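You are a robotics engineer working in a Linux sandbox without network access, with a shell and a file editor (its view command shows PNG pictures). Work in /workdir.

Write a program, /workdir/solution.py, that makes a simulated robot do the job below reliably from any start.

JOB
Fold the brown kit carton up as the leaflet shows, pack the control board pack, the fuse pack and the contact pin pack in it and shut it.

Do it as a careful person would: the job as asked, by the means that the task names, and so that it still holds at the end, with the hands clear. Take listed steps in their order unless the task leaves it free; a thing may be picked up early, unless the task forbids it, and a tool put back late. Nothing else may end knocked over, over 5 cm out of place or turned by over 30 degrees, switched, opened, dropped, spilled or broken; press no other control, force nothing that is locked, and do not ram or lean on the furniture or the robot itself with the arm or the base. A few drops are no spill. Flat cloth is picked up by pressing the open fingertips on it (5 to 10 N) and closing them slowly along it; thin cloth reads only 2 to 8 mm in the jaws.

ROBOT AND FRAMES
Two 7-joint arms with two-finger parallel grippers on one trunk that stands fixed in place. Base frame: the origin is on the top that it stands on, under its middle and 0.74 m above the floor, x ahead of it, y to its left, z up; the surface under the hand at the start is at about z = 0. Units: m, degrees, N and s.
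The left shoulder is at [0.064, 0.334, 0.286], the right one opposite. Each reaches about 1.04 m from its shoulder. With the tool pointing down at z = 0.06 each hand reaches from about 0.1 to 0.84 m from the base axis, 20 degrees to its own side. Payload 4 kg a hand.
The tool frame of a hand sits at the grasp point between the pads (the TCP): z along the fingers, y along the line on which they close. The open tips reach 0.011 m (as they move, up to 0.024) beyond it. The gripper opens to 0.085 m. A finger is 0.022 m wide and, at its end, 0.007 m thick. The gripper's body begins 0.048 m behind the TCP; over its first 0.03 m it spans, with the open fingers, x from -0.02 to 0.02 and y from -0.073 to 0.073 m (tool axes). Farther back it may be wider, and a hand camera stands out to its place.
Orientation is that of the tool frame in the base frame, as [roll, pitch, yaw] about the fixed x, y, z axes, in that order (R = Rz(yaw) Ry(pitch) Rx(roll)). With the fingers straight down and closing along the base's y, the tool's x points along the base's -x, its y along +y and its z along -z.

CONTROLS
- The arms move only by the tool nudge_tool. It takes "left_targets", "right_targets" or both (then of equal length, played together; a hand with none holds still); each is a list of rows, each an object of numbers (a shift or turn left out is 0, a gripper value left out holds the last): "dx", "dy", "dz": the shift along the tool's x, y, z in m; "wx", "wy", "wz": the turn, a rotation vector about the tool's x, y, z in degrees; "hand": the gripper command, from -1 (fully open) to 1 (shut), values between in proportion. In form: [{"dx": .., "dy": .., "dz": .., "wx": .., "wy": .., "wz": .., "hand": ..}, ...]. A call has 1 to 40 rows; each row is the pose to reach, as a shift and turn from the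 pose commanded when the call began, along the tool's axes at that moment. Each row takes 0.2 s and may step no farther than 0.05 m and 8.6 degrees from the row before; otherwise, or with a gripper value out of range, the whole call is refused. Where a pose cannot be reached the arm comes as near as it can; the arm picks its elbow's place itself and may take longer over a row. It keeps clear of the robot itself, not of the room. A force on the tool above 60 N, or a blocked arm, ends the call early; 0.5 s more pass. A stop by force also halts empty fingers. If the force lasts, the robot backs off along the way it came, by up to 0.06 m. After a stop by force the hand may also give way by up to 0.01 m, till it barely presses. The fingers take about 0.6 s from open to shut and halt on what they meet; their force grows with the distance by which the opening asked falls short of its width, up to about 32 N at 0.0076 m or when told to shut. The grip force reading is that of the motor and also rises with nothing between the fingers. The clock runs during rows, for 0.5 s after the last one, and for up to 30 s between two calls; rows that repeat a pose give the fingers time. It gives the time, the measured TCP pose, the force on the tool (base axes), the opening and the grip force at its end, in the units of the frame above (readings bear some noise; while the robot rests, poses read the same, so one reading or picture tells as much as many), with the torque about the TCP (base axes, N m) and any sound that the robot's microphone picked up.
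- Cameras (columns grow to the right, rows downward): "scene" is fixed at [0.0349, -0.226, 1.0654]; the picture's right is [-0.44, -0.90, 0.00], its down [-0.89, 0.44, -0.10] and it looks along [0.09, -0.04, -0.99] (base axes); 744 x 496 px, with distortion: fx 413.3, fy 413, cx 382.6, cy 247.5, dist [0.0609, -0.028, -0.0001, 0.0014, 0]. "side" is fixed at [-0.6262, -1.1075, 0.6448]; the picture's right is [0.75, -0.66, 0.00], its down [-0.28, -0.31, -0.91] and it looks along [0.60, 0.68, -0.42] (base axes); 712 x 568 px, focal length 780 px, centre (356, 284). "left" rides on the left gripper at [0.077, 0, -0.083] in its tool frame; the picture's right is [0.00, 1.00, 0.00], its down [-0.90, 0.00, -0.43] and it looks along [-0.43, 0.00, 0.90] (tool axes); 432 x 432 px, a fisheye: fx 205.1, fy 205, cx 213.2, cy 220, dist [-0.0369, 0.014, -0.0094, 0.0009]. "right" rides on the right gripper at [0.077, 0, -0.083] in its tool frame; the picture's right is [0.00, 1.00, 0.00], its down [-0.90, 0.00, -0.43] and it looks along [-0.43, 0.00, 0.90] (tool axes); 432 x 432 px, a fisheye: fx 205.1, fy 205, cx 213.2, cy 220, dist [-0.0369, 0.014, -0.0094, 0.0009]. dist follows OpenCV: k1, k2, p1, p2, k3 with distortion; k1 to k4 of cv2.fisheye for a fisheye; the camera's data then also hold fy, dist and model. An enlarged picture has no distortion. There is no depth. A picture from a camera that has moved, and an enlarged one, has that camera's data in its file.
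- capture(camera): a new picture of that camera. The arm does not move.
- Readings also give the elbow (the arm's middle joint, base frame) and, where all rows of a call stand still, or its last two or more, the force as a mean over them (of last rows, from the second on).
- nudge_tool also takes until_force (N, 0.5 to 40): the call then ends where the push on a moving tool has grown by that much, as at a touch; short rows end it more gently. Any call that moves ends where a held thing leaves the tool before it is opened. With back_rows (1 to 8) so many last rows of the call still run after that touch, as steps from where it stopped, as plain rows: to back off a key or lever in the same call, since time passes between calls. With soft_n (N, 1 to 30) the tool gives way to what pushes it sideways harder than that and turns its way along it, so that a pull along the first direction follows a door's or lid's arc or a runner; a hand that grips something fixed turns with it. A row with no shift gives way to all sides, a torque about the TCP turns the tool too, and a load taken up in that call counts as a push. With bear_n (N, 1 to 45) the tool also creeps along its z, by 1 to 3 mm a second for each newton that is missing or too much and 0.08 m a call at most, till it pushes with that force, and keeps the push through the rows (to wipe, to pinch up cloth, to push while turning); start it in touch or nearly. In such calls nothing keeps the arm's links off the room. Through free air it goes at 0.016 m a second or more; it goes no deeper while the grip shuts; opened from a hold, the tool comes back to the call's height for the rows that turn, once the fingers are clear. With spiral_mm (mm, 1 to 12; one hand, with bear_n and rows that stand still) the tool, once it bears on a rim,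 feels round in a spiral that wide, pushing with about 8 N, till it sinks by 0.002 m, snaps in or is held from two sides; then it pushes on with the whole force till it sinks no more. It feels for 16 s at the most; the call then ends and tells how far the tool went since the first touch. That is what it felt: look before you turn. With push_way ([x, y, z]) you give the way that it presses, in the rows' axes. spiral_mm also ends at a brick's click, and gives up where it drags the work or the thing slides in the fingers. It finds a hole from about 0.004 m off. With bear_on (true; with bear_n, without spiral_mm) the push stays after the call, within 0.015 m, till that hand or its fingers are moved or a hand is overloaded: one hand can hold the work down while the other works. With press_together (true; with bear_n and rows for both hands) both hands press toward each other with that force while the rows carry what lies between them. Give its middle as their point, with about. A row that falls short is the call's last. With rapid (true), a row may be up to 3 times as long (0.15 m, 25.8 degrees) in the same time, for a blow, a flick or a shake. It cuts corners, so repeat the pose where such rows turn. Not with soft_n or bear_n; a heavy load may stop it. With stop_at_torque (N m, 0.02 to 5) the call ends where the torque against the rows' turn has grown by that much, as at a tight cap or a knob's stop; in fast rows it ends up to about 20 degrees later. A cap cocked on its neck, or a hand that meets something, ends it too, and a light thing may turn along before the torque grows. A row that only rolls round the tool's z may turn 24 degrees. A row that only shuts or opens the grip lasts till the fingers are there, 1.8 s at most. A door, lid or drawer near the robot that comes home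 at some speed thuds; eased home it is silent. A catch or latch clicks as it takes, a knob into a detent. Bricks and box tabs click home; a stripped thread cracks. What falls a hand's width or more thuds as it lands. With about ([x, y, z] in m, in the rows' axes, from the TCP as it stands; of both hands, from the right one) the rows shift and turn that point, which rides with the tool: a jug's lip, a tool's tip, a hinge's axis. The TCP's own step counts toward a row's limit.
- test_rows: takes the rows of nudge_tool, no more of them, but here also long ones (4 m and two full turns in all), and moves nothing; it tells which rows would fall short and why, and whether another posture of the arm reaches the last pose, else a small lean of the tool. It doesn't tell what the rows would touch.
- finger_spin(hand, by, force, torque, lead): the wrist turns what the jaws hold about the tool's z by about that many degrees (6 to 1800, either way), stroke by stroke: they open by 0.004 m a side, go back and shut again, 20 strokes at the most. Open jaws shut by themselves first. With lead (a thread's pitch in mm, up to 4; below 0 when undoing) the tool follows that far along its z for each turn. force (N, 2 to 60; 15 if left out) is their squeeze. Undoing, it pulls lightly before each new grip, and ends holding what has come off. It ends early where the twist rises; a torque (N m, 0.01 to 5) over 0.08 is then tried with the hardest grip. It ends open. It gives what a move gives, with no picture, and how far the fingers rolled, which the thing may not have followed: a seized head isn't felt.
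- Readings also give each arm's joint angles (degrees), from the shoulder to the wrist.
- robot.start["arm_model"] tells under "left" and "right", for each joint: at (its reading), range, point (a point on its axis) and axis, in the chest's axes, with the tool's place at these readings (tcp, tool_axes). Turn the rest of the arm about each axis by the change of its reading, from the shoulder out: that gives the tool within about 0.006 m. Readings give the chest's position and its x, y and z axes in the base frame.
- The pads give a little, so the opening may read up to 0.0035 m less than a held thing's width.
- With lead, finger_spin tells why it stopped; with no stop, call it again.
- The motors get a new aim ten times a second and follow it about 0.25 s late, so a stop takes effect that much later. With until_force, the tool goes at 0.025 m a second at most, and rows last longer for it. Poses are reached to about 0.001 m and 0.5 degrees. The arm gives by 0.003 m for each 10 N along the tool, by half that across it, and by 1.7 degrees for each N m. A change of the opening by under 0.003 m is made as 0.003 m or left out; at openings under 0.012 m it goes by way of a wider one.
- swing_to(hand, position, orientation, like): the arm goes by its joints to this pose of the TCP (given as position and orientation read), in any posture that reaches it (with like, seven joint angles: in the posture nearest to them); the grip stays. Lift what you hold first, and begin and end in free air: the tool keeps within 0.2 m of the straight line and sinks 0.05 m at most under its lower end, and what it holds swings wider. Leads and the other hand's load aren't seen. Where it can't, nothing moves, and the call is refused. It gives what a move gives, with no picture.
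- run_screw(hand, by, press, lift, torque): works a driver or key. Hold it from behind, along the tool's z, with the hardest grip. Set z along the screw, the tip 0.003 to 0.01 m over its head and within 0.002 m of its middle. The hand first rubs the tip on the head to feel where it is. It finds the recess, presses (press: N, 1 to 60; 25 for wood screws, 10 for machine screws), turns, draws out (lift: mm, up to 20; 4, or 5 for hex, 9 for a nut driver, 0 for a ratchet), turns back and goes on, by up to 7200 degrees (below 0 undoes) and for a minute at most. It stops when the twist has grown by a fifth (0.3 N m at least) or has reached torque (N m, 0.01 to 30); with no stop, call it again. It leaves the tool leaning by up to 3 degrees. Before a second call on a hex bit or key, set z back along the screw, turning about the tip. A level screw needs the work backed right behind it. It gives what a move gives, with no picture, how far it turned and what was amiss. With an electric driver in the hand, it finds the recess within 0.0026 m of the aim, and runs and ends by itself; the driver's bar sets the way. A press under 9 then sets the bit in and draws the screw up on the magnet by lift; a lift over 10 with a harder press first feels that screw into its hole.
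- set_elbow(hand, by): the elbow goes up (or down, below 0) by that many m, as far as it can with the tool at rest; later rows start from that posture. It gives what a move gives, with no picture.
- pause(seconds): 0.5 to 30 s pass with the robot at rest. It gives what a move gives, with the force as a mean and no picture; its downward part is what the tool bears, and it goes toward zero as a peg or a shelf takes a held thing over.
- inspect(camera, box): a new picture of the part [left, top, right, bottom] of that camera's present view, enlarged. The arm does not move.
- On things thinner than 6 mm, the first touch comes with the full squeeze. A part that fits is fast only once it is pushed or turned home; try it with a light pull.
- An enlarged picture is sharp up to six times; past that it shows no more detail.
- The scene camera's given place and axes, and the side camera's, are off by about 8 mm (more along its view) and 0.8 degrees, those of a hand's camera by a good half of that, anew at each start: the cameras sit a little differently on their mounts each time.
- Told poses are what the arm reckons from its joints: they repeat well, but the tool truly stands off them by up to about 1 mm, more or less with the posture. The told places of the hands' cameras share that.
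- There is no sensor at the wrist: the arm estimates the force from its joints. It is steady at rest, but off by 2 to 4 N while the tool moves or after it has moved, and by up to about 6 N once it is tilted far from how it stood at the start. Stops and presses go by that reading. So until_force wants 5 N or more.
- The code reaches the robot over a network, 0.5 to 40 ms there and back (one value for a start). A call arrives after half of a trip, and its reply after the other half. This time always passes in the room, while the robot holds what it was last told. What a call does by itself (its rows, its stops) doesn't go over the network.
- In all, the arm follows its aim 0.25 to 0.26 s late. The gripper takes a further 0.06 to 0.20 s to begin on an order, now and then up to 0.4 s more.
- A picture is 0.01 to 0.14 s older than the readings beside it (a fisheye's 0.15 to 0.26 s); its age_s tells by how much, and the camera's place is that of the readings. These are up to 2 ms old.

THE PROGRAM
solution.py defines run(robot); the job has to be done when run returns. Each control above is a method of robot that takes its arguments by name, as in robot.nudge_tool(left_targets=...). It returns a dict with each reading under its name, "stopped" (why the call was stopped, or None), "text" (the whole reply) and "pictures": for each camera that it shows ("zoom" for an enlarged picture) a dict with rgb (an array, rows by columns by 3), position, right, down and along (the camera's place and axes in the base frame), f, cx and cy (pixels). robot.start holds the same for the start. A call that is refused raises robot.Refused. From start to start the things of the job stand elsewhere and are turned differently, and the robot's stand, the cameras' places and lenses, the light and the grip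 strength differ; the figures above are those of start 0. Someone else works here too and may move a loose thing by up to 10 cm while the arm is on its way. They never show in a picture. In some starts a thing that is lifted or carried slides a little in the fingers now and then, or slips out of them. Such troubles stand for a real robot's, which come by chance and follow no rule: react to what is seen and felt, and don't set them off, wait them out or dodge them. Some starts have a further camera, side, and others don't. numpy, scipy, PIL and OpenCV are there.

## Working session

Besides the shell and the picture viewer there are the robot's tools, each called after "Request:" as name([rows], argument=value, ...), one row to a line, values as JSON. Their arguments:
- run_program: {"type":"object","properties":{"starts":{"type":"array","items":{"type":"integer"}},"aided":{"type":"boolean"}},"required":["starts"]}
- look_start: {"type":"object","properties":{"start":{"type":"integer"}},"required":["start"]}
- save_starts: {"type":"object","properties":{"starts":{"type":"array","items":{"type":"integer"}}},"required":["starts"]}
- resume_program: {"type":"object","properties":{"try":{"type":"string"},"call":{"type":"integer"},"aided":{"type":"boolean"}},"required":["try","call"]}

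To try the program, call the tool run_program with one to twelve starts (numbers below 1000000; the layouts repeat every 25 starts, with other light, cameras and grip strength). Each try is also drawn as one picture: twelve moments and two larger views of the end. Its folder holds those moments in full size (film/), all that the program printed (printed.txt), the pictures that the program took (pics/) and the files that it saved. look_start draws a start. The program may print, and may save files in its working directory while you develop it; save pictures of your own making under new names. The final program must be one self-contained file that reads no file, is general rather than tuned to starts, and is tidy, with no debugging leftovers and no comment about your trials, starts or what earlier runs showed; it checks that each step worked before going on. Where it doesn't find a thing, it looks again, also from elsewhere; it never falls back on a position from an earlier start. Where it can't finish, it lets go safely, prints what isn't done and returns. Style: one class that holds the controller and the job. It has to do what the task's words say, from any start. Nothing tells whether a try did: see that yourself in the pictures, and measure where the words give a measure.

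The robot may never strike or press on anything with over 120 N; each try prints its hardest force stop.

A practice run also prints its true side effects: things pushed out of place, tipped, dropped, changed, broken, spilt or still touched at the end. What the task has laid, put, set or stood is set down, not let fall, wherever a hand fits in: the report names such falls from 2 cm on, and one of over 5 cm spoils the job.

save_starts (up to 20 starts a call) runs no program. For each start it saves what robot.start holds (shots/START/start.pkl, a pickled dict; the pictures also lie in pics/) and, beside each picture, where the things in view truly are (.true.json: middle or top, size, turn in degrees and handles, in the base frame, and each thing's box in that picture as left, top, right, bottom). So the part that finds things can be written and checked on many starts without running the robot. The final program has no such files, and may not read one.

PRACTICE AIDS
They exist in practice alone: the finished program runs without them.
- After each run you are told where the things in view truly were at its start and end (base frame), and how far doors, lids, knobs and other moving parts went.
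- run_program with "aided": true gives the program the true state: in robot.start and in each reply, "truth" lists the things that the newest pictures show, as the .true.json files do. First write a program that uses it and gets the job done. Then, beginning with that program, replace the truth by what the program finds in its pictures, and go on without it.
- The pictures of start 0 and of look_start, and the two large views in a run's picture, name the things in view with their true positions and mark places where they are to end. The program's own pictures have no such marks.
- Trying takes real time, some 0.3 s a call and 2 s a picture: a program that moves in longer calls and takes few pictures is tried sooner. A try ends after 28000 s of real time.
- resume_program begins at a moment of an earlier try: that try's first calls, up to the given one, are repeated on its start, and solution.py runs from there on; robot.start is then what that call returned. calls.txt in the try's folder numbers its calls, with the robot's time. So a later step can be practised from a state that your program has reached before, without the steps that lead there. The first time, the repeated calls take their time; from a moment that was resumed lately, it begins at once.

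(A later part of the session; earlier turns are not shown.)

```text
truly, at the end (base frame, m): brown kit carton middle [0.136, 0.116, 0.002], turned 168.0 degrees; control board pack middle [0.104, 0.138, 0.013], turned -102.0 degrees; brown kit carton inside top [0.135, 0.114, 0.003], turned 168.0 degrees; fuse pack middle [0.158, 0.063, 0.012], turned -13.0 degrees; contact pin pack middle [0.177, 0.127, 0.012], turned -103.0 degrees; brown kit carton left side middle [0.225, 0.096, 0.026], turned to 89.6 degrees (shut 90.0, open 0.0); brown kit carton left lid wing middle [0.218, 0.093, 0.028], turned to 94.8 degrees (shut 90.0, open 0.0); brown kit carton left front ear middle [0.212, 0.174, 0.026], turned to 89.6 degrees (shut 90.0, open 0.0); leaflet middle [0.342, -0.143, 0.133], turned -82.0 degrees; brown kit carton wall top middle [0.151, 0.187, 0.05], turned to 84.8 degrees (shut 90.0, open 0.0); brown kit carton lid middle [0.134, 0.109, 0.047], turned to 94.7 degrees (shut 90.0, open 0.0); clipboard middle [0.413, 0.289, 0.009], turned -90.0 degrees; brown kit carton inner wall middle [0.151, 0.184, 0.027], turned to 94.3 degrees (shut 90.0, open 0.0); brown kit carton front wall middle [0.152, 0.191, 0.026], turned to 89.4 degrees (shut 90.0, open 0.0); brown kit carton lid flap middle [0.15, 0.179, 0.024], turned to 85.0 degrees (shut 90.0, open 0.0); brown kit carton left back ear middle [0.183, 0.03, 0.026], turned to 89.4 degrees (shut 90.0, open 0.0)
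truly, parts that move: brown kit carton left front ear turns from 90 (shut) to 0 (open) degrees: -0 at the start, -61.5 to 144.6 on the way, 89.6 at the end; brown kit carton left lid wing turns from 90 (shut) to 0 (open) degrees: 0 at the start, 0 to 162.4 on the way, 94.8 at the end; brown kit carton left side turns from 90 (shut) to 0 (open) degrees: 0 at the start, 0 to 155.6 on the way, 89.6 at the end; brown kit carton left back ear turns from 90 (shut) to 0 (open) degrees: 0 at the start, -61.5 to 144.2 on the way, 89.4 at the end; brown kit carton wall top turns from 90 (shut) to 0 (open) degrees: -0 at the start, -0 to 86.2 on the way, 84.8 at the end; brown kit carton front wall turns from 90 (shut) to 0 (open) degrees: -0 at the start, -0.6 to 90.5 on the way, 89.4 at the end; brown kit carton inner wall turns from 90 (shut) to 0 (open) degrees: 0 at the start, 0 to 121.8 on the way, 94.3 at the end; brown kit carton lid flap turns from 90 (shut) to 0 (open) degrees: 0 at the start, 0 to 107.2 on the way, 85 at the end

start 92: the program ran to its end; ended at 1248 s after 776 calls; force stops 0; side effects: none; picture: runs/079_start92/film.png
truly, at the start (base frame, m): brown kit carton middle [0.057, -0.159, 0.002], turned -14.0 degrees; control board pack middle [0.149, 0.223, 0.01], turned 136.0 degrees; brown kit carton inside top [0.058, -0.157, 0.003], turned -14.0 degrees; fuse pack middle [-0.004, 0.254, 0.009], turned -169.0 degrees; contact pin pack middle [0.214, -0.361, 0.009], turned -15.0 degrees
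truly, at the end (base frame, m): brown kit carton middle [0.24, 0.156, 0.002], turned -1.0 degrees; control board pack middle [0.205, 0.142, 0.013], turned -91.0 degrees; brown kit carton inside top [0.24, 0.158, 0.003], turned -1.0 degrees; fuse pack middle [0.275, 0.199, 0.012], turned -1.0 degrees; contact pin pack middle [0.278, 0.133, 0.012], turned 89.0 degrees; brown kit carton wall top middle [0.238, 0.083, 0.05], turned to 88.0 degrees (shut 90.0, open 0.0); brown kit carton lid middle [0.24, 0.163, 0.048], turned to 94.1 degrees (shut 90.0, open 0.0); brown kit carton right front ear middle [0.301, 0.082, 0.026], turned to 89.6 degrees (shut 90.0, open 0.0); brown kit carton front wall middle [0.238, 0.079, 0.026], turned to 89.4 degrees (shut 90.0, open 0.0); brown kit carton inner wall middle [0.238, 0.087, 0.026], turned to 91.2 degrees (shut 90.0, open 0.0); brown kit carton back wall middle [0.241, 0.234, 0.026], turned to 87.5 degrees (shut 90.0, open 0.0); brown kit carton lid flap middle [0.238, 0.091, 0.026], turned to 85.6 degrees (shut 90.0, open 0.0); brown kit carton right back ear middle [0.306, 0.229, 0.026], turned to 89.5 degrees (shut 90.0, open 0.0); brown kit carton right lid wing middle [0.327, 0.159, 0.029], turned to 90.0 degrees (shut 90.0, open 0.0); brown kit carton right side middle [0.331, 0.155, 0.026], turned to 89.5 degrees (shut 90.0, open 0.0); brown kit carton left front ear middle [0.176, 0.084, 0.026], turned to 89.6 degrees (shut 90.0, open 0.0)
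truly, parts that move: brown kit carton right lid wing turns from 90 (shut) to 0 (open) degrees: 0 at the start, 0 to 161.5 on the way, 90 at the end; brown kit carton lid flap turns from 90 (shut) to 0 (open) degrees: 0 at the start, 0 to 105.9 on the way, 85.6 at the end; brown kit carton right back ear turns from 90 (shut) to 0 (open) degrees: 0 at the start, -50.7 to 144.6 on the way, 89.5 at the end; brown kit carton lid turns from 90 (shut) to 0 (open) degrees: 0 at the start, -0.5 to 94.1 on the way, 94.1 at the end; brown kit carton back wall turns from 90 (shut) to 0 (open) degrees: 0 at the start, -4 to 90.5 on the way, 87.5 at the end; brown kit carton right side turns from 90 (shut) to 0 (open) degrees: 0 at the start, 0 to 152.5 on the way, 89.5 at the end; brown kit carton right front ear turns from 90 (shut) to 0 (open) degrees: -0 at the start, -50.7 to 145.3 on the way, 89.6 at the end; brown kit carton front wall turns from 90 (shut) to 0 (open) degrees: -0 at the start, -0.9 to 90.6 on the way, 89.4 at the end

start 71: the program ran to its end; ended at 1145 s after 707 calls; force stops 0; side effects: none; picture: runs/079_start71/film.png
truly, at the start (base frame, m): brown kit carton middle [0.143, -0.172, 0.002], turned 3.0 degrees; control board pack middle [0.07, 0.226, 0.01], turned -89.0 degrees; brown kit carton inside top [0.143, -0.17, 0.003], turned 3.0 degrees; fuse pack middle [0.29, 0.155, 0.009], turned 168.0 degrees; contact pin pack middle [0.209, -0.434, 0.009], turned 177.0 degrees; brown kit carton right back ear middle [0.253, -0.066, 0.002], turned to 0.0 degrees (shut 90.0, open 0.0); brown kit carton right lid wing middle [0.238, 0.033, 0.002], turned to 0.0 degrees (shut 90.0, open 0.0); brown kit carton right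 side middle [0.259, -0.166, 0.002], turned to 0.0 degrees (shut 90.0, open 0.0); brown kit carton back wall middle [0.138, -0.071, 0.002], turned to -0.0 degrees (shut 90.0, open 0.0); brown kit carton lid middle [0.133, 0.024, 0.002], turned to 0.0 degrees (shut 90.0, open 0.0); brown kit carton right front ear middle [0.264, -0.268, 0.002], turned to -0.0 degrees (shut 90.0, open 0.0); brown kit carton lid flap middle [0.128, 0.115, 0.002], turned to 0.0 degrees (shut 90.0, open 0.0); brown kit carton front wall middle [0.149, -0.272, 0.002], turned to -0.0 degrees (shut 90.0, open 0.0); brown kit carton left lid wing middle [0.028, 0.022, 0.002], turned to 0.0 degrees (shut 90.0, open 0.0); brown kit carton left back ear middle [0.023, -0.078, 0.002], turned to 0.0 degrees (shut 90.0, open 0.0); brown kit carton wall top middle [0.15, -0.3, 0.002], turned to -0.0 degrees (shut 90.0, open 0.0)
truly, at the end (base frame, m): brown kit carton middle [0.242, 0.154, 0.002], turned -1.0 degrees; control board pack middle [0.208, 0.142, 0.013], turned 88.0 degrees; brown kit carton inside top [0.242, 0.156, 0.003], turned -1.0 degrees; fuse pack middle [0.277, 0.199, 0.012], turned -1.0 degrees; contact pin pack middle [0.279, 0.133, 0.012], turned -91.0 degrees; brown kit carton wall top middle [0.24, 0.08, 0.05], turned to 85.5 degrees (shut 90.0, open 0.0); brown kit carton lid middle [0.242, 0.161, 0.048], turned to 93.7 degrees (shut 90.0, open 0.0); brown kit carton front wall middle [0.24, 0.077, 0.026], turned to 89.4 degrees (shut 90.0, open 0.0); brown kit carton right front ear middle [0.302, 0.079, 0.026], turned to 89.6 degrees (shut 90.0, open 0.0); brown kit carton inner wall middle [0.24, 0.084, 0.026], turned to 93.6 degrees (shut 90.0, open 0.0); brown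 kit carton back wall middle [0.243, 0.232, 0.026], turned to 87.5 degrees (shut 90.0, open 0.0); brown kit carton lid flap middle [0.24, 0.089, 0.027], turned to 86.0 degrees (shut 90.0, open 0.0); brown kit carton right back ear middle [0.308, 0.226, 0.026], turned to 89.5 degrees (shut 90.0, open 0.0); brown kit carton right lid wing middle [0.329, 0.156, 0.03], turned to 90.0 degrees (shut 90.0, open 0.0); brown kit carton left back ear middle [0.179, 0.229, 0.026], turned to 89.5 degrees (shut 90.0, open 0.0); brown kit carton right side middle [0.333, 0.152, 0.026], turned to 89.4 degrees (shut 90.0, open 0.0)
truly, parts that move: brown kit carton right back ear turns from 90 (shut) to 0 (open) degrees: 0 at the start, -52.2 to 145.7 on the way, 89.5 at the end; brown kit carton right lid wing turns from 90 (shut) to 0 (open) degrees: 0 at the start, 0 to 160.7 on the way, 90 at the end; brown kit carton right side turns from 90 (shut) to 0 (open) degrees: 0 at the start, 0 to 152.9 on the way, 89.4 at the end; brown kit carton back wall turns from 90 (shut) to 0 (open) degrees: -0 at the start, -4.5 to 90.5 on the way, 87.5 at the end; brown kit carton lid turns from 90 (shut) to 0 (open) degrees: 0 at the start, -0.5 to 93.7 on the way, 93.7 at the end; brown kit carton right front ear turns from 90 (shut) to 0 (open) degrees: -0 at the start, -52.2 to 144.3 on the way, 89.6 at the end; brown kit carton lid flap turns from 90 (shut) to 0 (open) degrees: 0 at the start, 0 to 104.5 on the way, 86 at the end; brown kit carton front wall turns from 90 (shut) to 0 (open) degrees: -0 at the start, -0.5 to 90.6 on the way, 89.4 at the end

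start 81: the program ran to its end; ended at 1402 s after 913 calls; force stops 0; side effects: none; picture: runs/079_start81/film.png
truly, at the start (base frame, m): brown kit carton middle [0.15, -0.149, 0.002], turned 171.0 degrees; control board pack middle [0.15, -0.666, 0.01], turned -56.0 degrees; brown kit carton inside top [0.15, -0.151, 0.003], turned 171.0 degrees; fuse pack middle [0.079, -0.548, 0.009], turned -89.0 degrees; contact pin pack middle [0.102, 0.176, 0.009], turned -7.0 degrees; leaflet middle [0.465, -0.23, 0.133], turned -90.0 degrees; brown kit carton left front ear middle [0.281, -0.067, 0.002], turned to -0.0 degrees (shut 90.0, open 0.0); clipboard middle [0.46, 0.23, 0.009], turned -87.0 degrees; brown kit carton left side middle [0.264, -0.168, 0.002], turned to 0.0 degrees (shut 90.0, open 0.0)
truly, at the end (base frame, m): brown kit carton middle [0.239, -0.164, 0.002], turned 178.0 degrees; control board pack middle [0.205, -0.15, 0.013], turned 89.0 degrees; brown kit carton inside top [0.239, -0.166, 0.003], turned 178.0 degrees; fuse pack middle [0.171, -0.57, 0.009], turned -90.0 degrees; contact pin pack middle [0.35, -0.539, 0.009], turned -90.0 degrees; brown kit carton lid flap middle [0.232, -0.394, 0.137], turned to 50.1 degrees (shut 90.0, open 0.0); brown kit carton right lid wing middle [0.149, -0.325, 0.09], turned to 97.6 degrees (shut 90.0, open 0.0); brown kit carton lid middle [0.234, -0.336, 0.074], turned to -0.5 degrees (shut 90.0, open 0.0); brown kit carton left lid wing middle [0.321, -0.33, 0.091], turned to 90.3 degrees (shut 90.0, open 0.0); brown kit carton back wall middle [0.236, -0.26, 0.016], turned to 37.7 degrees (shut 90.0, open 0.0); brown kit carton right back ear middle [0.171, -0.238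, 0.026], turned to 84.5 degrees (shut 90.0, open 0.0); brown kit carton left back ear middle [0.302, -0.242, 0.026], turned to 84.9 degrees (shut 90.0, open 0.0); clipboard middle [0.46, 0.23, 0.009], turned -87.0 degrees; tape dispenser middle [0.53, -0.73, 0.036], turned -80.0 degrees; brown kit carton right side middle [0.147, -0.162, 0.026], turned to 88.9 degrees (shut 90.0, open 0.0)
truly, parts that move: brown kit carton left front ear turns from 90 (shut) to 0 (open) degrees: -0 at the start, -61.9 to 145.2 on the way, 89.6 at the end; brown kit carton left side turns from 90 (shut) to 0 (open) degrees: 0 at the start, 0 to 155.7 on the way, 88.9 at the end; brown kit carton inner wall turns from 90 (shut) to 0 (open) degrees: 0 at the start, 0 to 120.9 on the way, 95.5 at the end; brown kit carton wall top turns from 90 (shut) to 0 (open) degrees: -0 at the start, -0 to 84.4 on the way, 83.5 at the end; brown kit carton front wall turns from 90 (shut) to 0 (open) degrees: -0 at the start, -3.7 to 90.5 on the way, 89.4 at the end; brown kit carton left back ear turns from 90 (shut) to 0 (open) degrees: 0 at the start, -61.9 to 146.5 on the way, 84.9 at the end; brown kit carton back wall turns from 90 (shut) to 0 (open) degrees: -0 at the start, -4.8 to 37.7 on the way, 37.7 at the end; brown kit carton left lid wing turns from 90 (shut) to 0 (open) degrees: 0 at the start, 0 to 162.9 on the way, 90.3 at the end

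start 79: the program ran to its end; ended at 929 s after 622 calls; force stops 5, the hardest at 69 N; side effects: none; picture: runs/079_start79/film.png
truly, at the start (base frame, m): brown kit carton middle [0.196, 0.115, 0.002], turned -168.0 degrees; control board pack middle [0.173, -0.288, 0.01], turned 99.0 degrees; brown kit carton inside top [0.196, 0.114, 0.003], turned -168.0 degrees; fuse pack middle [0.02, -0.162, 0.009], turned -122.0 degrees; contact pin pack middle [0.188, 0.455, 0.009], turned 101.0 degrees; leaflet middle [0.468, 0.193, 0.133], turned -94.0 degrees; brown kit carton left lid wing middle [0.341, -0.057, 0.002], turned to 0.0 degrees (shut 90.0, open 0.0); brown kit carton left back ear middle [0.33, 0.042, 0.002], turned to 0.0 degrees (shut 90.0, open 0.0); brown kit carton left side middle [0.309, 0.14, 0.002], turned to 0.0 degrees (shut 90.0, open 0.0); brown kit carton lid middle [0.238, -0.076, 0.002], turned to 0.0 degrees (shut 90.0, open 0.0); brown kit carton back wall middle [0.218, 0.017, 0.002], turned to -0.0 degrees (shut 90.0, open 0.0); brown kit carton lid flap middle [0.257, -0.165, 0.002], turned to 0.0 degrees (shut 90.0, open 0.0); brown kit carton left front ear middle [0.287, 0.24, 0.002], turned to -0.0 degrees (shut 90.0, open 0.0); tape dispenser middle [0.53, -0.33, 0.036], turned -80.0 degrees; brown kit carton right lid wing middle [0.136, -0.102, 0.002], turned to 0.0 degrees (shut 90.0, open 0.0); brown kit carton inner wall middle [0.163, 0.267, 0.002], turned to 0.0 degrees (shut 90.0, open 0.0)
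truly, at the end (base frame, m): brown kit carton middle [0.241, 0.077, 0.002], turned -179.0 degrees; control board pack middle [0.109, 0.66, 0.01], turned -180.0 degrees; brown kit carton inside top [0.241, 0.075, 0.003], turned -179.0 degrees; fuse pack middle [0.229, 0.6, 0.009], turned 0.0 degrees; contact pin pack middle [0.188, 0.455, 0.009], turned 101.0 degrees; brown kit carton inner wall middle [0.239, 0.161, 0.054], turned to 70.6 degrees (shut 90.0, open 0.0); brown kit carton lid middle [0.246, -0.12, 0.002], turned to -0.0 degrees (shut 90.0, open 0.0); brown kit carton back wall middle [0.244, -0.024, 0.002], turned to 0.0 degrees (shut 90.0, open 0.0); brown kit carton left back ear middle [0.307, 0.002, 0.025], turned to 84.4 degrees (shut 90.0, open 0.0); brown kit carton right back ear middle [0.178, -0.002, 0.026], turned to 82.4 degrees (shut 90.0, open 0.0); brown kit carton wall top middle [0.239, 0.183, 0.043], turned to 37.6 degrees (shut 90.0, open 0.0); brown kit carton front wall middle [0.239, 0.168, 0.02], turned to 51.4 degrees (shut 90.0, open 0.0); brown kit carton right front ear middle [0.177, 0.15, 0.026], turned to 86.5 degrees (shut 90.0, open 0.0); brown kit carton left front ear middle [0.302, 0.152, 0.025], turned to 87.7 degrees (shut 90.0, open 0.0); brown kit carton left lid wing middle [0.351, -0.12, 0.002], turned to 0.6 degrees (shut 90.0, open 0.0); brown kit carton right lid wing middle [0.141, -0.125, 0.002], turned to 0.5 degrees (shut 90.0, open 0.0)
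truly, parts that move: brown kit carton left lid wing turns from 90 (shut) to 0 (open) degrees: 0 at the start, 0 to 0.8 on the way, 0.6 at the end; brown kit carton left back ear turns from 90 (shut) to 0 (open) degrees: 0 at the start, -62.1 to 146.7 on the way, 84.4 at the end; brown kit carton left side turns from 90 (shut) to 0 (open) degrees: 0 at the start, 0 to 155.8 on the way, 90.5 at the end; brown kit carton lid turns from 90 (shut) to 0 (open) degrees: 0 at the start, -0.2 to 3.4 on the way, -0 at the end; brown kit carton back wall turns from 90 (shut) to 0 (open) degrees: -0 at the start, -4.5 to 0.2 on the way, 0 at the end; brown kit carton lid flap turns from 90 (shut) to 0 (open) degrees: 0 at the start, 0 to 0 on the way, 0 at the end; brown kit carton left front ear turns from 90 (shut) to 0 (open) degrees: -0 at the start, -62.2 to 145.6 on the way, 87.7 at the end; brown kit carton right lid wing turns from 90 (shut) to 0 (open) degrees: 0 at the start, 0 to 0.7 on the way, 0.5 at the end

start 55: the program ran to its end; ended at 1492 s after 1000 calls; force stops 0; side effects: none; picture: runs/079_start55/film.png
truly, at the start (base frame, m): brown kit carton middle [0.224, -0.134, 0.002], turned -3.0 degrees; control board pack middle [0.197, 0.263, 0.01], turned 39.0 degrees; brown kit carton inside top [0.224, -0.132, 0.003], turned -3.0 degrees; fuse pack middle [0.318, 0.268, 0.009], turned -61.0 degrees; contact pin pack middle [0.278, -0.442, 0.009], turned 5.0 degrees; brown kit carton right front ear middle [0.333, -0.243, 0.002], turned to -0.0 degrees (shut 90.0, open 0.0); brown kit carton right side middle [0.339, -0.14, 0.002], turned to 0.0 degrees (shut 90.0, open 0.0); brown kit carton inner wall middle [0.215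, -0.289, 0.002], turned to 0.0 degrees (shut 90.0, open 0.0); brown kit carton wall top middle [0.217, -0.262, 0.002], turned to -0.0 degrees (shut 90.0, open 0.0); brown kit carton front wall middle [0.218, -0.235, 0.002], turned to -0.0 degrees (shut 90.0, open 0.0); brown kit carton right lid wing middle [0.34, 0.059, 0.002], turned to 0.0 degrees (shut 90.0, open 0.0); brown kit carton right back ear middle [0.344, -0.04, 0.002], turned to 0.0 degrees (shut 90.0, open 0.0); brown kit carton lid middle [0.234, 0.062, 0.002], turned to 0.0 degrees (shut 90.0, open 0.0); brown kit carton lid flap middle [0.239, 0.153, 0.002], turned to 0.0 degrees (shut 90.0, open 0.0); brown kit carton back wall middle [0.229, -0.034, 0.002], turned to -0.0 degrees (shut 90.0, open 0.0)
truly, at the end (base frame, m): brown kit carton middle [0.242, 0.034, 0.002], turned -1.0 degrees; control board pack middle [0.206, 0.02, 0.013], turned -91.0 degrees; brown kit carton inside top [0.242, 0.036, 0.003], turned -1.0 degrees; fuse pack middle [0.275, 0.08, 0.012], turned 1.0 degrees; contact pin pack middle [0.278, 0.011, 0.012], turned 89.0 degrees; brown kit carton lid flap middle [0.243, 0.091, 0.193], turned to 21.1 degrees (shut 90.0, open 0.0); brown kit carton right lid wing middle [0.33, 0.102, 0.106], turned to 90.1 degrees (shut 90.0, open 0.0); brown kit carton lid middle [0.244, 0.122, 0.108], turned to 53.9 degrees (shut 90.0, open 0.0)
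truly, parts that move: brown kit carton right front ear turns from 90 (shut) to 0 (open) degrees: -0 at the start, -56.7 to 144 on the way, 89.6 at the end; brown kit carton right side turns from 90 (shut) to 0 (open) degrees: 0 at the start, 0 to 154.2 on the way, 89.1 at the end; brown kit carton inner wall turns from 90 (shut) to 0 (open) degrees: 0 at the start, 0 to 123.9 on the way, 91.8 at the end; brown kit carton wall top turns from 90 (shut) to 0 (open) degrees: -0 at the start, -0 to 89.6 on the way, 87.4 at the end; brown kit carton front wall turns from 90 (shut) to 0 (open) degrees: -0 at the start, -0.7 to 90.6 on the way, 89.4 at the end; brown kit carton right lid wing turns from 90 (shut) to 0 (open) degrees: 0 at the start, 0 to 161.2 on the way, 90.1 at the end; brown kit carton right back ear turns from 90 (shut) to 0 (open) degrees: 0 at the start, -56.7 to 144.4 on the way, 86.4 at the end; brown kit carton lid turns from 90 (shut) to 0 (open) degrees: 0 at the start, -0.4 to 90.3 on the way, 53.9 at the end

start 64: the program ran to its end; ended at 1179 s after 765 calls; force stops 0; side effects: none; picture: runs/079_start64/film.png
truly, at the start (base frame, m): brown kit carton middle [0.109, 0.172, 0.002], turned -14.0 degrees; control board pack middle [0.103, 0.686, 0.01], turned -178.0 degrees; brown kit carton inside top [0.109, 0.174, 0.003], turned -14.0 degrees; fuse pack middle [0.251, 0.509, 0.009], turned 12.0 degrees; contact pin pack middle [0.281, 0.031, 0.009], turned 92.0 degrees; brown kit carton right front ear middle [0.196, 0.045, 0.002], turned to -0.0 degrees (shut 90.0, open 0.0); brown kit carton right side middle [0.221, 0.144, 0.002], turned to 0.0 degrees (shut 90.0, open 0.0); brown kit carton right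 back ear middle [0.246, 0.241, 0.002], turned to 0.0 degrees (shut 90.0, open 0.0); brown kit carton right lid wing middle [0.26, 0.34, 0.002], turned to 0.0 degrees (shut 90.0, open 0.0); brown kit carton lid flap middle [0.18, 0.451, 0.002], turned to 0.0 degrees (shut 90.0, open 0.0); brown kit carton front wall middle [0.084, 0.075, 0.002], turned to -0.0 degrees (shut 90.0, open 0.0); brown kit carton wall top middle [0.078, 0.048, 0.002], turned to -0.0 degrees (shut 90.0, open 0.0); brown kit carton inner wall middle [0.071, 0.022, 0.002], turned to 0.0 degrees (shut 90.0, open 0.0); brown kit carton lid middle [0.157, 0.363, 0.002], turned to 0.0 degrees (shut 90.0, open 0.0); brown kit carton back wall middle [0.134, 0.27, 0.002], turned to -0.0 degrees (shut 90.0, open 0.0)
truly, at the end (base frame, m): brown kit carton middle [0.242, 0.162, 0.002], turned 0.0 degrees; control board pack middle [0.208, 0.15, 0.013], turned 90.0 degrees; brown kit carton inside top [0.242, 0.164, 0.003], turned 0.0 degrees; fuse pack middle [0.26, 0.601, 0.009], turned 1.0 degrees; contact pin pack middle [0.261, 0.72, 0.009], turned -180.0 degrees; brown kit carton lid flap middle [0.242, 0.399, 0.127], turned to 54.2 degrees (shut 90.0, open 0.0); brown kit carton lid middle [0.242, 0.338, 0.069], turned to -4.9 degrees (shut 90.0, open 0.0); brown kit carton right lid wing middle [0.329, 0.33, 0.086], turned to 90.2 degrees (shut 90.0, open 0.0); brown kit carton left lid wing middle [0.157, 0.331, 0.086], turned to 95.6 degrees (shut 90.0, open 0.0); brown kit carton back wall middle [0.242, 0.258, 0.016], turned to 37.4 degrees (shut 90.0, open 0.0); brown kit carton right back ear middle [0.307, 0.238, 0.026], turned to 84.7 degrees (shut 90.0, open 0.0); brown kit carton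 left back ear middle [0.177, 0.238, 0.026], turned to 84.7 degrees (shut 90.0, open 0.0)
truly, parts that move: brown kit carton right front ear turns from 90 (shut) to 0 (open) degrees: -0 at the start, -53.3 to 146.1 on the way, 89.6 at the end; brown kit carton right side turns from 90 (shut) to 0 (open) degrees: 0 at the start, 0 to 153.2 on the way, 89.1 at the end; brown kit carton right back ear turns from 90 (shut) to 0 (open) degrees: 0 at the start, -53.2 to 145.7 on the way, 84.7 at the end; brown kit carton right lid wing turns from 90 (shut) to 0 (open) degrees: 0 at the start, 0 to 161.4 on the way, 90.2 at the end; brown kit carton lid flap turns from 90 (shut) to 0 (open) degrees: 0 at the start, 0 to 95.8 on the way, 54.2 at the end; brown kit carton front wall turns from 90 (shut) to 0 (open) degrees: -0 at the start, -0.6 to 90.6 on the way, 89.4 at the end; brown kit carton wall top turns from 90 (shut) to 0 (open) degrees: -0 at the start, -0 to 88.5 on the way, 87.3 at the end; brown kit carton inner wall turns from 90 (shut) to 0 (open) degrees: 0 at the start, 0 to 125.3 on the way, 91.8 at the end

start 66: the program ran to its end; ended at 1191 s after 743 calls; force stops 1, the hardest at 60 N; side effects: none; picture: runs/079_start66/film.png
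truly, at the start (base frame, m): brown kit carton middle [0.233, -0.298, 0.002], turned 14.0 degrees; control board pack middle [0.035, 0.133, 0.01], turned 83.0 degrees; brown kit carton inside top [0.233, -0.297, 0.003], turned 14.0 degrees; fuse pack middle [0.172, 0.081, 0.009], turned -9.0 degrees; contact pin pack middle [0.097, -0.637, 0.009], turned 123.0 degrees; brown kit carton right lid wing middle [0.288, -0.079, 0.002], turned to 0.0 degrees (shut 90.0, open 0.0); brown kit carton right back ear middle [0.321, -0.173, 0.002], turned to 0.0 degrees (shut 90.0, open 0.0); brown kit carton lid middle [0.186, -0.108, 0.002], turned to 0.0 degrees (shut 90.0, open 0.0); brown kit carton lid flap middle [0.164, -0.019, 0.002], turned to 0.0 degrees (shut 90.0, open 0.0); brown kit carton right front ear middle [0.37, -0.37, 0.002], turned to -0.0 degrees (shut 90.0, open 0.0); brown kit carton back wall middle [0.209, -0.2, 0.002], turned to -0.0 degrees (shut 90.0, open 0.0); brown kit carton right side middle [0.345, -0.27, 0.002], turned to 0.0 degrees (shut 90.0, open 0.0); brown kit carton inner wall middle [0.27, -0.449, 0.002], turned to 0.0 degrees (shut 90.0, open 0.0); brown kit carton wall top middle [0.264, -0.423, 0.002], turned to -0.0 degrees (shut 90.0, open 0.0); brown kit carton front wall middle [0.257, -0.396, 0.002], turned to -0.0 degrees (shut 90.0, open 0.0); brown kit carton left lid wing middle [0.083, -0.13, 0.002], turned to 0.0 degrees (shut 90.0, open 0.0)
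truly, at the end (base frame, m): brown kit carton middle [0.241, 0.154, 0.002], turned -1.0 degrees; control board pack middle [0.205, 0.141, 0.013], turned 89.0 degrees; brown kit carton inside top [0.241, 0.156, 0.003], turned -1.0 degrees; fuse pack middle [0.274, 0.199, 0.012], turned 179.0 degrees; contact pin pack middle [0.277, 0.134, 0.012], turned -91.0 degrees; brown kit carton wall top middle [0.24, 0.08, 0.05], turned to 89.0 degrees (shut 90.0, open 0.0); brown kit carton lid middle [0.241, 0.161, 0.047], turned to 94.2 degrees (shut 90.0, open 0.0); brown kit carton front wall middle [0.24, 0.077, 0.026], turned to 89.4 degrees (shut 90.0, open 0.0); brown kit carton right front ear middle [0.302, 0.08, 0.026], turned to 89.6 degrees (shut 90.0, open 0.0); brown kit carton back wall middle [0.242, 0.232, 0.026], turned to 87.5 degrees (shut 90.0, open 0.0); brown kit carton inner wall middle [0.24, 0.084, 0.026], turned to 90.2 degrees (shut 90.0, open 0.0); brown kit carton lid flap middle [0.24, 0.089, 0.026], turned to 85.5 degrees (shut 90.0, open 0.0); brown kit carton right back ear middle [0.306, 0.227, 0.026], turned to 89.4 degrees (shut 90.0, open 0.0); brown kit carton right lid wing middle [0.328, 0.157, 0.029], turned to 90.0 degrees (shut 90.0, open 0.0); brown kit carton left back ear middle [0.177, 0.228, 0.026], turned to 89.4 degrees (shut 90.0, open 0.0); brown kit carton right side middle [0.333, 0.153, 0.026], turned to 89.5 degrees (shut 90.0, open 0.0)
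truly, parts that move: brown kit carton right lid wing turns from 90 (shut) to 0 (open) degrees: 0 at the start, 0 to 161.4 on the way, 90 at the end; brown kit carton right back ear turns from 90 (shut) to 0 (open) degrees: 0 at the start, -58 to 146.5 on the way, 89.4 at the end; brown kit carton lid turns from 90 (shut) to 0 (open) degrees: 0 at the start, -0.5 to 94.2 on the way, 94.2 at the end; brown kit carton lid flap turns from 90 (shut) to 0 (open) degrees: 0 at the start, 0 to 104.7 on the way, 85.5 at the end; brown kit carton right front ear turns from 90 (shut) to 0 (open) degrees: -0 at the start, -58 to 145 on the way, 89.6 at the end; brown kit carton back wall turns from 90 (shut) to 0 (open) degrees: -0 at the start, -5 to 90.5 on the way, 87.5 at the end; brown kit carton right side turns from 90 (shut) to 0 (open) degrees: 0 at the start, 0 to 154.6 on the way, 89.5 at the end; brown kit carton inner wall turns from 90 (shut) to 0 (open) degrees: 0 at the start, 0 to 125.1 on the way, 90.2 at the end

start 73: the program ran to its end; ended at 1142 s after 706 calls; force stops 1, the hardest at 60 N; side effects: none; picture: runs/079_start73/film.png
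truly, at the start (base frame, m): brown kit carton middle [0.176, 0.12, 0.002], turned 26.0 degrees; control board pack middle [0.061, 0.548, 0.01], turned -79.0 degrees; brown kit carton inside top [0.176, 0.122, 0.003], turned 26.0 degrees; fuse pack middle [0.247, 0.546, 0.009], turned -168.0 degrees; contact pin pack middle [0.218, -0.189, 0.009], turned -133.0 degrees; brown kit carton right front ear middle [0.325, 0.079, 0.002], turned to -0.0 degrees (shut 90.0, open 0.0); brown kit carton right side middle [0.28, 0.171, 0.002], turned to 0.0 degrees (shut 90.0, open 0.0); brown kit carton wall top middle [0.233, 0.005, 0.002], turned to -0.0 degrees (shut 90.0, open 0.0); brown kit carton front wall middle [0.221, 0.03, 0.002], turned to -0.0 degrees (shut 90.0, open 0.0); brown kit carton inner wall middle [0.245, -0.019, 0.002], turned to 0.0 degrees (shut 90.0, open 0.0); brown kit carton right back ear middle [0.236, 0.261, 0.002], turned to 0.0 degrees (shut 90.0, open 0.0); brown kit carton left front ear middle [0.118, -0.023, 0.002], turned to -0.0 degrees (shut 90.0, open 0.0); brown kit carton back wall middle [0.132, 0.211, 0.002], turned to -0.0 degrees (shut 90.0, open 0.0); brown kit carton right lid wing middle [0.183, 0.346, 0.002], turned to 0.0 degrees (shut 90.0, open 0.0); brown kit carton left side middle [0.073, 0.069, 0.002], turned to 0.0 degrees (shut 90.0, open 0.0)
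truly, at the end (base frame, m): brown kit carton middle [0.242, 0.153, 0.002], turned 1.0 degrees; control board pack middle [0.206, 0.14, 0.013], turned 91.0 degrees; brown kit carton inside top [0.242, 0.155, 0.003], turned 1.0 degrees; fuse pack middle [0.273, 0.202, 0.012], turned 2.0 degrees; contact pin pack middle [0.278, 0.134, 0.012], turned -89.0 degrees; brown kit carton wall top middle [0.243, 0.079, 0.05], turned to 82.1 degrees (shut 90.0, open 0.0); brown kit carton lid middle [0.242, 0.16, 0.048], turned to 94.0 degrees (shut 90.0, open 0.0); brown kit carton right front ear middle [0.305, 0.08, 0.026], turned to 89.6 degrees (shut 90.0, open 0.0); brown kit carton front wall middle [0.243, 0.076, 0.026], turned to 89.5 degrees (shut 90.0, open 0.0); brown kit carton inner wall middle [0.243, 0.083, 0.027], turned to 97.0 degrees (shut 90.0, open 0.0); brown kit carton back wall middle [0.241, 0.231, 0.026], turned to 87.5 degrees (shut 90.0, open 0.0); brown kit carton lid flap middle [0.243, 0.088, 0.026], turned to 85.7 degrees (shut 90.0, open 0.0); brown kit carton right back ear middle [0.305, 0.227, 0.026], turned to 89.4 degrees (shut 90.0, open 0.0); brown kit carton right lid wing middle [0.329, 0.158, 0.029], turned to 89.5 degrees (shut 90.0, open 0.0); brown kit carton right side middle [0.333, 0.154, 0.026], turned to 89.5 degrees (shut 90.0, open 0.0); brown kit carton left back ear middle [0.176, 0.226, 0.026], turned to 89.4 degrees (shut 90.0, open 0.0)
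truly, parts that move: brown kit carton right front ear turns from 90 (shut) to 0 (open) degrees: -0 at the start, -50.2 to 144.9 on the way, 89.6 at the end; brown kit carton right side turns from 90 (shut) to 0 (open) degrees: 0 at the start, 0 to 152.4 on the way, 89.5 at the end; brown kit carton wall top turns from 90 (shut) to 0 (open) degrees: -0 at the start, -0 to 83.1 on the way, 82.1 at the end; brown kit carton front wall turns from 90 (shut) to 0 (open) degrees: -0 at the start, -0.6 to 90.5 on the way, 89.5 at the end; brown kit carton inner wall turns from 90 (shut) to 0 (open) degrees: 0 at the start, 0 to 129.8 on the way, 97 at the end; brown kit carton right back ear turns from 90 (shut) to 0 (open) degrees: 0 at the start, -50.2 to 144.8 on the way, 89.4 at the end; brown kit carton left front ear turns from 90 (shut) to 0 (open) degrees: -0 at the start, -55.2 to 147 on the way, 90 at the end; brown kit carton back wall turns from 90 (shut) to 0 (open) degrees: -0 at the start, -7.1 to 90.5 on the way, 87.5 at the end
```

```bash
cd /workdir/dev; cat logs.sh; for s in 60 85 70; do echo "--- $s"; cut -c1-220 ../runs/079_start$s/log.txt | tail -14; done; for s in 81 64; do echo "--- $s"; cut -c1-200 ../runs/079_start$s/log.txt | grep -v "^   w" | tail -32; done
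```

```text
#!/bin/bash
# logs.sh RUN [grep-v pattern]
cd /workdir; for D in runs/$1*; do echo "--- $D"; cat $D/log.txt | grep -v -E "${2:-^$}" | uniq | sed "s/'//g; s/front ear/fe/g; s/back ear/be/g; s/far /f/g; s/near /n/g; s/: / /g; s/  */ /g" | cut -c1-${W:-220}; done
--- 60
#68 t132 c15  survey [ 0.034 -0.142] 3 err [0.2 0.7] -0.3  shots13
#83 t160 c15 leaflet from [ 0.234 -0.126] -3.5 aim [ 0.316 -0.132] -0.4 seen [ 0.3   -0.135] -0.1 true [ 0.3   -0.135] 0.0 tilt 0
  #92 nudge_tool ['stopped in row 11 (left hand): the force on the tool passed its limit at 68 N (the readings are from after the stop); the commanded pose is now the measured one']
  #92 t184 c16 l tip [409.5  32.7 250.7] lag [0. 0. 0.] F [-1.  2.  3.] w 0.0033 SHORT
Stopped, since a hand was stopped on its way. Not done: making room at the leaflet, laying the blank out, folding the far side, folding the near side, folding the far front ear, folding the far back ear, folding the near
#93 t186 c16 END
--- 85
#52 t100 c14  survey [ 0.034 -0.142] 3 err [-0.1 -0.2] -0.7  shots13
#65 t125 c14 leaflet from [ 0.235 -0.128] -3.9 aim [ 0.32  -0.135] -0.8 seen [ 0.307 -0.135] -1.5 true [ 0.307 -0.131] -1.0 tilt 0
  #74 nudge_tool ['stopped in row 11 (left hand): the force on the tool passed its limit at 65 N (the readings are from after the stop); the commanded pose is now the measured one']
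  #74 t148 c15 l tip [416.8  31.9 248.7] lag [0. 0. 0.] F [2. 0. 0.] w 0.0034 SHORT
Stopped, since a hand was stopped on its way. Not done: making room at the leaflet, laying the blank out, folding the far side, folding the near side, folding the far front ear, folding the far back ear, folding the near
#75 t149 c15 END
--- 70
#49 t94 c14  survey [ 0.087 -0.152] -4 err [-1.  -0.5] 0.1  shots13
#63 t122 c14 leaflet from [ 0.252 -0.155] 7.4 aim [ 0.36  -0.143] 0.0 seen [ 0.345 -0.146] -0.4 true [ 0.346 -0.146] 0.0 tilt 0
  #72 nudge_tool ['stopped in row 5 (left hand): the force on the tool passed its limit at 60 N (the readings are from after the stop); the commanded pose is now the measured one']
  #72 t146 c15 l tip [402.  -39.3 249.9] lag [0. 0. 0.] F [-2. -4. -1.] w 0.0032 SHORT
Stopped, since a hand was stopped on its way. Not done: making room at the leaflet, laying the blank out, folding the far side, folding the near side, folding the far front ear, folding the far back ear, folding the near
#73 t147 c15 END
--- 81
#408 t651 c53 == front r -0.0 -0.1 u c0.4
#428 t689 c54  track [ 0.211 -0.011] 3 err [ 0.4 -0.2] -0.4 {'front': (49, 48)} 
#428 t689 c55 == rim l -0.0 -0.1 v c0.7 pin 0.00,0.15 -0.3 -0.0 v c2.5
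  #452 pause ['heard: click, click']
#459 t734 c56  track [ 0.21  -0.007] 3 err [ 0.  -0.3] -0.5 {'front': (89, 89), 'rim': (85, 84), 'inner': (95, 95)} 
#460 t734 c57 == flap l 0.0 0.2 u c1.0 pin 0.04,0.00 0.5 0.0 u c1.3
#494 t791 c58  track [ 0.211 -0.002] 2 err [-0.2 -1. ] 0.2 {'flap': (51, 51)} 
#494 t791 c60 station near wing [0.225 0.035] 0 
#518 t838 c62 == near wing l -0.1 -0.0 v c0.7 pin 0.05,0.24 -0.4 -0.4 u c1.6
#556 t904 c63  track [0.225 0.03 ] -0 err [ 0.3 -0.9] -0.1 {'near wing': (95, 98)} 
#556 t904 c67 station far wing [0.165 0.075] 0 
#573 t928 c67  moved11 [0.181 0.027] -3 err [-0.2 -1.8] -0.1  
#587 t941 c68  moved16 [0.174 0.059] -2 err [ 0.4 -1.9] -0.2  
#601 t955 c69  moved8 [0.171 0.07 ] -1 err [ 0.6 -2.1] -0.1  
#615 t969 c69  moved5 [0.169 0.073] -1 err [ 0.2 -2.1] -0.2  
#615 t969 c70 == far wing l 0.1 0.0 v c0.9 pin -0.05,0.18 -0.0 0.5 u c2.9
#650 t1039 c71  track [0.169 0.073] -1 err [ 0.6 -2. ] -0.2 {'far wing': (97, 96)} 
#650 t1039 c79 station back [ 0.24  -0.165] 0 
#676 t1091 c82 aside pin [ 0.35 -0.54]
#690 t1113 c82  moved13 [ 0.235 -0.155] -5 err [ 0.8 -1.8] 0.1  
#704 t1128 c84 == back r -0.0 -0.3 u c1.7 pin -0.04,-0.08 0.0 0.6 u c0.6
#753 t1190 c93  track [ 0.239 -0.165] -2 err [0.8 1.5] -0.1 {'back': (35, 38), 'lid': (0, 0), 'far wing': (99, 90)} shots6
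#777 t1235 c98 packed board [-34. -11.]
#808 t1279 c102 aside fuse [ 0.17 -0.57]
#825 t1300 c104 aside fuse [ 0.17 -0.57]
#842 t1320 c106 aside fuse [ 0.17 -0.57]
#859 t1341 c108 aside fuse [ 0.17 -0.57]
#876 t1360 c109 aside fuse [ 0.17 -0.57]
#893 t1381 c111 aside fuse [ 0.17 -0.57]
#910 t1400 c112 aside fuse [ 0.17 -0.57]
Stopped, since the fuse pack does not get to its place. Not done: packing the fuse pack, packing the contact pin pack, shutting the carton, putting the leaflet back.
#913 t1402 c113 END
--- 64
#388 t607 c44 == front l 0.0 -0.1 u c0.4
#409 t646 c44  track [ 0.271 -0.07 ] 2 err [ 1.7 -0.3] 0.4 {'front': (49, 48)} 
#409 t646 c45 == rim r 0.0 -0.1 v c1.0 pin 0.00,0.15 0.0 0.0 v c2.2
  #442 nudge_tool ['heard: click, click']
#450 t717 c48  track [ 0.272 -0.076] 2 err [-0.6  0.4] -0.1 {'front': (90, 89), 'rim': (85, 88), 'inner': (95, 91)} 
#451 t717 c49 == flap l -0.0 0.2 u c2.0 pin 0.00,0.05 0.0 0.0 v c0.1
#479 t762 c50  track [ 0.273 -0.075] 3 err [0.1 1.3] 0.1 {'flap': (54, 55)} 
#479 t762 c51 == near wing r -0.1 0.0 v c0.4 pin 0.05,0.21 -0.5 0.0 u c0.6
#508 t814 c52  track [ 0.274 -0.076] 3 err [0.2 0.3] 0.0 {'near wing': (96, 96)} 
#508 t814 c52 == far wing r 0.1 -0.0 v c0.4 pin -0.05,0.18 0.4 0.4 v c2.1
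#541 t873 c53  track [ 0.274 -0.076] 3 err [0.9 0.8] 0.1 {'far wing': (97, 95)} 
#541 t873 c66 station back [0.24  0.165] 0 
  #559 nudge_tool ['stopped in row 3 (right hand): the held thing left the tool; the commanded pose is now the measured one']
#579 t937 c69 == back l 0.0 -0.3 u c1.5 pin -0.04,-0.08 -0.0 0.6 u c0.7
#589 t952 c69  track [0.242 0.162] 0 err [-0.3  2.6] 0.1  
#596 t957 c69  track [0.242 0.163] 0 err [-0.5  3. ] 0.0 {'flap': (60, 54)} 
#618 t988 c74  track [0.242 0.162] -0 err [0.2 0. ] 0.4 {'back': (38, 37), 'lid': (-7, -5)} shots5
#642 t1027 c77 packed board [-34. -12.]
  pack err fuse left [ 0.6 -0.2] -2.0
#660 t1056 c80 aside fuse [0.26 0.6 ]
#677 t1077 c81 aside fuse [0.26 0.6 ]
  pack err fuse scene [-2.8  2.5] -1.5
#694 t1096 c83 aside fuse [0.26 0.6 ]
#711 t1116 c85 aside fuse [0.26 0.6 ]
  pack err fuse scene [-2.3  2.5] -1.5
#728 t1136 c87 aside fuse [0.26 0.6 ]
  pack err fuse scene [-2.8  1.8] 1.0
#745 t1157 c89 aside fuse [0.26 0.6 ]
  pack err fuse scene [-2.3  2. ] -3.2
#762 t1177 c91 aside fuse [0.26 0.6 ]
Stopped, since the fuse pack does not get to its place. Not done: packing the fuse pack, packing the contact pin pack, shutting the carton, putting the leaflet back.
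#765 t1179 c91 END
```

```bash
cd /workdir/dev; cat /tmp/fake_all.txt | grep -E "^-----|Stopped|STUCK|Trace|Error" | tr '\n' ' '; echo; for s in 79 ; do echo "--- $s"; cut -c1-200 ../runs/079_start$s/log.txt | tail -60; done
```

```text
----- 1 ----- 2 ----- 4 ----- 5 ----- 6 ----- 7 ----- 9 ----- 11 ----- 12 ----- 13 ----- 14 ----- 15 ----- 16 ----- 18 ----- 19 ----- 21 ----- 22 ----- 23 ----- 24 
--- 79
#195 t303 c33 == far side r 0.1 -0.0 v c0.6 pin -0.06,-0.04 0.5 0.0 u c0.7
#225 t352 c34  track [ 0.235 -0.166] 1 err [0.7 1. ] -0.1 {'far side': (89, 91), 'far front ear': (-32, -32), 'far back ear': (-32, -32)} 
#225 t352 c37 station near side [ 0.255 -0.165] 0 
#244 t378 c39 == near side l -0.1 0.0 v c0.3 pin 0.06,0.00 -0.4 -0.4 v c2.5
#273 t427 c40  track [ 0.249 -0.166] 1 err [ 0.7 -0.4] -0.2 {'near side': (90, 89), 'near front ear': (-27, -24), 'near back ear': (-27, -24)} 
#273 t427 c40 == far front ear l 0.2 -0.0 v c1.0 pin 0.00,0.10 -0.4 -0.4 v c0.9
#296 t460 c41  track [ 0.247 -0.167] 1 err [0.8 0.3] 0.0 {'far front ear': (86, 85)} 
#296 t460 c42 == far back ear r 0.0 0.0 v c1.6 pin 0.00,-0.10 0.0 0.0 v c0.3
#318 t490 c42  track [ 0.247 -0.168] 1 err [0.9 0.6] 0.1 {'far back ear': (83, 85)} 
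#318 t490 c43 == near front ear l 0.0 0.0 v c0.7 pin 0.00,0.10 -0.4 -0.4 v c0.9
#340 t530 c44  track [ 0.247 -0.167] 1 err [ 0.2 -0.4] 0.1 {'near front ear': (82, 83)} 
#340 t530 c45 station near back ear [0.24  0.075] 0 
#358 t560 c46  moved30 [0.244 0.026] 1 err [ 1.2 -0.3] 0.3  
#373 t574 c48 == near back ear r -0.2 -0.0 v c1.8 pin 0.00,-0.10 -0.3 -0.0 v c0.9
#396 t613 c48  track [0.24 0.07] 1 err [ 0.  -1.1] -0.0 {'near back ear': (85, 83)} 
#397 t613 c49 == inner r -0.0 -0.1 u c0.5 pin 0.00,0.04 0.5 0.0 v c2.1
#430 t665 c50  track [0.241 0.069] 1 err [1.8 2.3] -0.2 {'inner': (48, 43)} 
#430 t665 c51 == inner r 0.0 0.0 v c0.6
#436 t675 c51  track [0.241 0.069] 1 err [1.7 2.2] 0.0  
#450 t695 c52  track [0.241 0.07 ] 1 err [1.2 0.3] -0.0 {'inner': (71, 66)} 
#450 t695 c52 == front r 0.0 -0.1 u c0.4
#470 t734 c52  track [0.241 0.07 ] 1 err [ 1.5 -1.5] 0.1 {'front': (46, 48)} 
#470 t734 c53 == rim l -0.2 -0.1 v c1.7 pin 0.00,0.15 0.0 0.0 v c2.2
#511 t810 c55 TROUBLE the tabs of the front wall do not click into their slots
#516 t814 c55  moved5 [0.242 0.074] 1 err [ 1.  -0.1] -0.3 {'rim': (5, 40), 'inner': (71, 71)} 
#516 t814 c56 == rim l 0.0 -0.1 v c1.9 pin 0.00,0.15 0.0 0.0 v c2.1
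#522 t820 c56  track [0.242 0.074] 1 err [ 0.6 -0. ] 0.0 {'front': (51, 45), 'rim': (5, 40)} 
#529 t826 c56  track [0.242 0.074] 1 err [ 0.3 -0.8] 0.1 {'rim': (5, 40)} 
  #532 nudge_tool ['stopped in row 14 (left hand): the force on the tool passed its limit at 67 N (the readings are from after the stop); the commanded pose is now the measured one']
  #532 t834 c56 l tip [ -0.9 -43.   42.9] lag [0. 0. 0.] F [-3. -2. 14.] w 0.0 SHORT
#532 t834 c56 TROUBLE a hand was stopped on its way
#537 t838 c57  track [0.242 0.074] 1 err [ 1.  -0.3] 0.0 {'front': (56, 51), 'rim': (13, 37), 'inner': (79, 71)} 
#537 t838 c57 == rim l 0.0 -0.1 v c1.6 pin 0.00,0.15 0.0 0.0 v c2.1
#543 t844 c57  track [0.242 0.074] 1 err [ 1.3 -0.4] 0.0 {'rim': (15, 37)} 
#550 t850 c58  track [0.242 0.074] 1 err [ 0.7 -0.7] 0.2 {'rim': (15, 37)} 
  #553 nudge_tool ['stopped in row 8 (left hand): the force on the tool passed its limit at 69 N (the readings are from after the stop); the commanded pose is now the measured one']
  #553 t857 c58 l tip [ -0.4 -45.1  43.9] lag [0. 0. 0.] F [1. 2. 3.] w 0.0 SHORT
#553 t857 c58 TROUBLE a hand was stopped on its way
#558 t861 c58  track [0.242 0.075] 1 err [ 1.6 -0.6] -0.1 {'front': (55, 51), 'rim': (18, 36), 'inner': (83, 71)} 
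#558 t861 c59 == rim l 0.0 -0.1 v c1.5 pin 0.00,0.15 0.0 0.0 v c2.1
#564 t866 c59  track [0.242 0.075] 1 err [ 1.8 -0.8] -0.2 {'rim': (18, 36)} 
#571 t872 c59  track [0.242 0.075] 1 err [ 0.7 -1.2] 0.2 {'rim': (18, 36)} 
  #574 nudge_tool ['stopped in row 9 (left hand): the force on the tool passed its limit at 65 N (the readings are from after the stop); the commanded pose is now the measured one']
  #574 t879 c59 l tip [ -0.6 -44.9  45.6] lag [0. 0. 0.] F [-3. -0. 11.] w 0.0 SHORT
#574 t879 c59 TROUBLE a hand was stopped on its way
#579 t883 c60  track [0.242 0.075] 1 err [ 1.5 -0.5] -0.1 {'front': (54, 51), 'rim': (21, 38), 'inner': (83, 71)} 
#579 t883 c60 == rim l -0.0 -0.1 v c1.5 pin 0.00,0.15 0.0 0.0 v c2.1
#585 t888 c60  track [0.242 0.075] 1 err [ 1.6 -0.2] -0.0 {'rim': (22, 38)} 
#592 t894 c61  track [0.242 0.075] 1 err [ 0.8 -0.3] 0.2 {'rim': (21, 38)} 
  #595 nudge_tool ['stopped in row 10 (left hand): the force on the tool passed its limit at 66 N (the readings are from after the stop); the commanded pose is now the measured one']
  #595 t902 c61 l tip [ -0.4 -42.5  43.5] lag [0. 0. 0.] F [-3. -0. 11.] w 0.0 SHORT
#595 t902 c61 TROUBLE a hand was stopped on its way
#600 t905 c61  track [0.242 0.076] 1 err [ 1.  -0.5] 0.0 {'front': (54, 51), 'rim': (23, 37)} 
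#600 t905 c62 == rim l -0.0 -0.1 v c1.6 pin 0.00,0.15 0.0 0.0 v c2.1
  #616 nudge_tool ['stopped in row 10 (left hand): the force on the tool passed its limit at 66 N (the readings are from after the stop); the commanded pose is now the measured one']
  #616 t924 c63 l tip [ -0.5 -42.7  43.7] lag [0. 0. 0.] F [-1.  2.  9.] w 0.0 SHORT
#616 t924 c63 TROUBLE a hand was stopped on its way
#621 t928 c63  track [0.241 0.077] 1 err [ 1.3 -0.4] -0.0 {'front': (54, 51), 'rim': (24, 38)} 
Stopped, since a hand was stopped on its way. Not done: folding the rim, folding the flap, folding the near wing, folding the far wing, folding the back, making room to shut the carton, packing the co
#622 t929 c63 END
```

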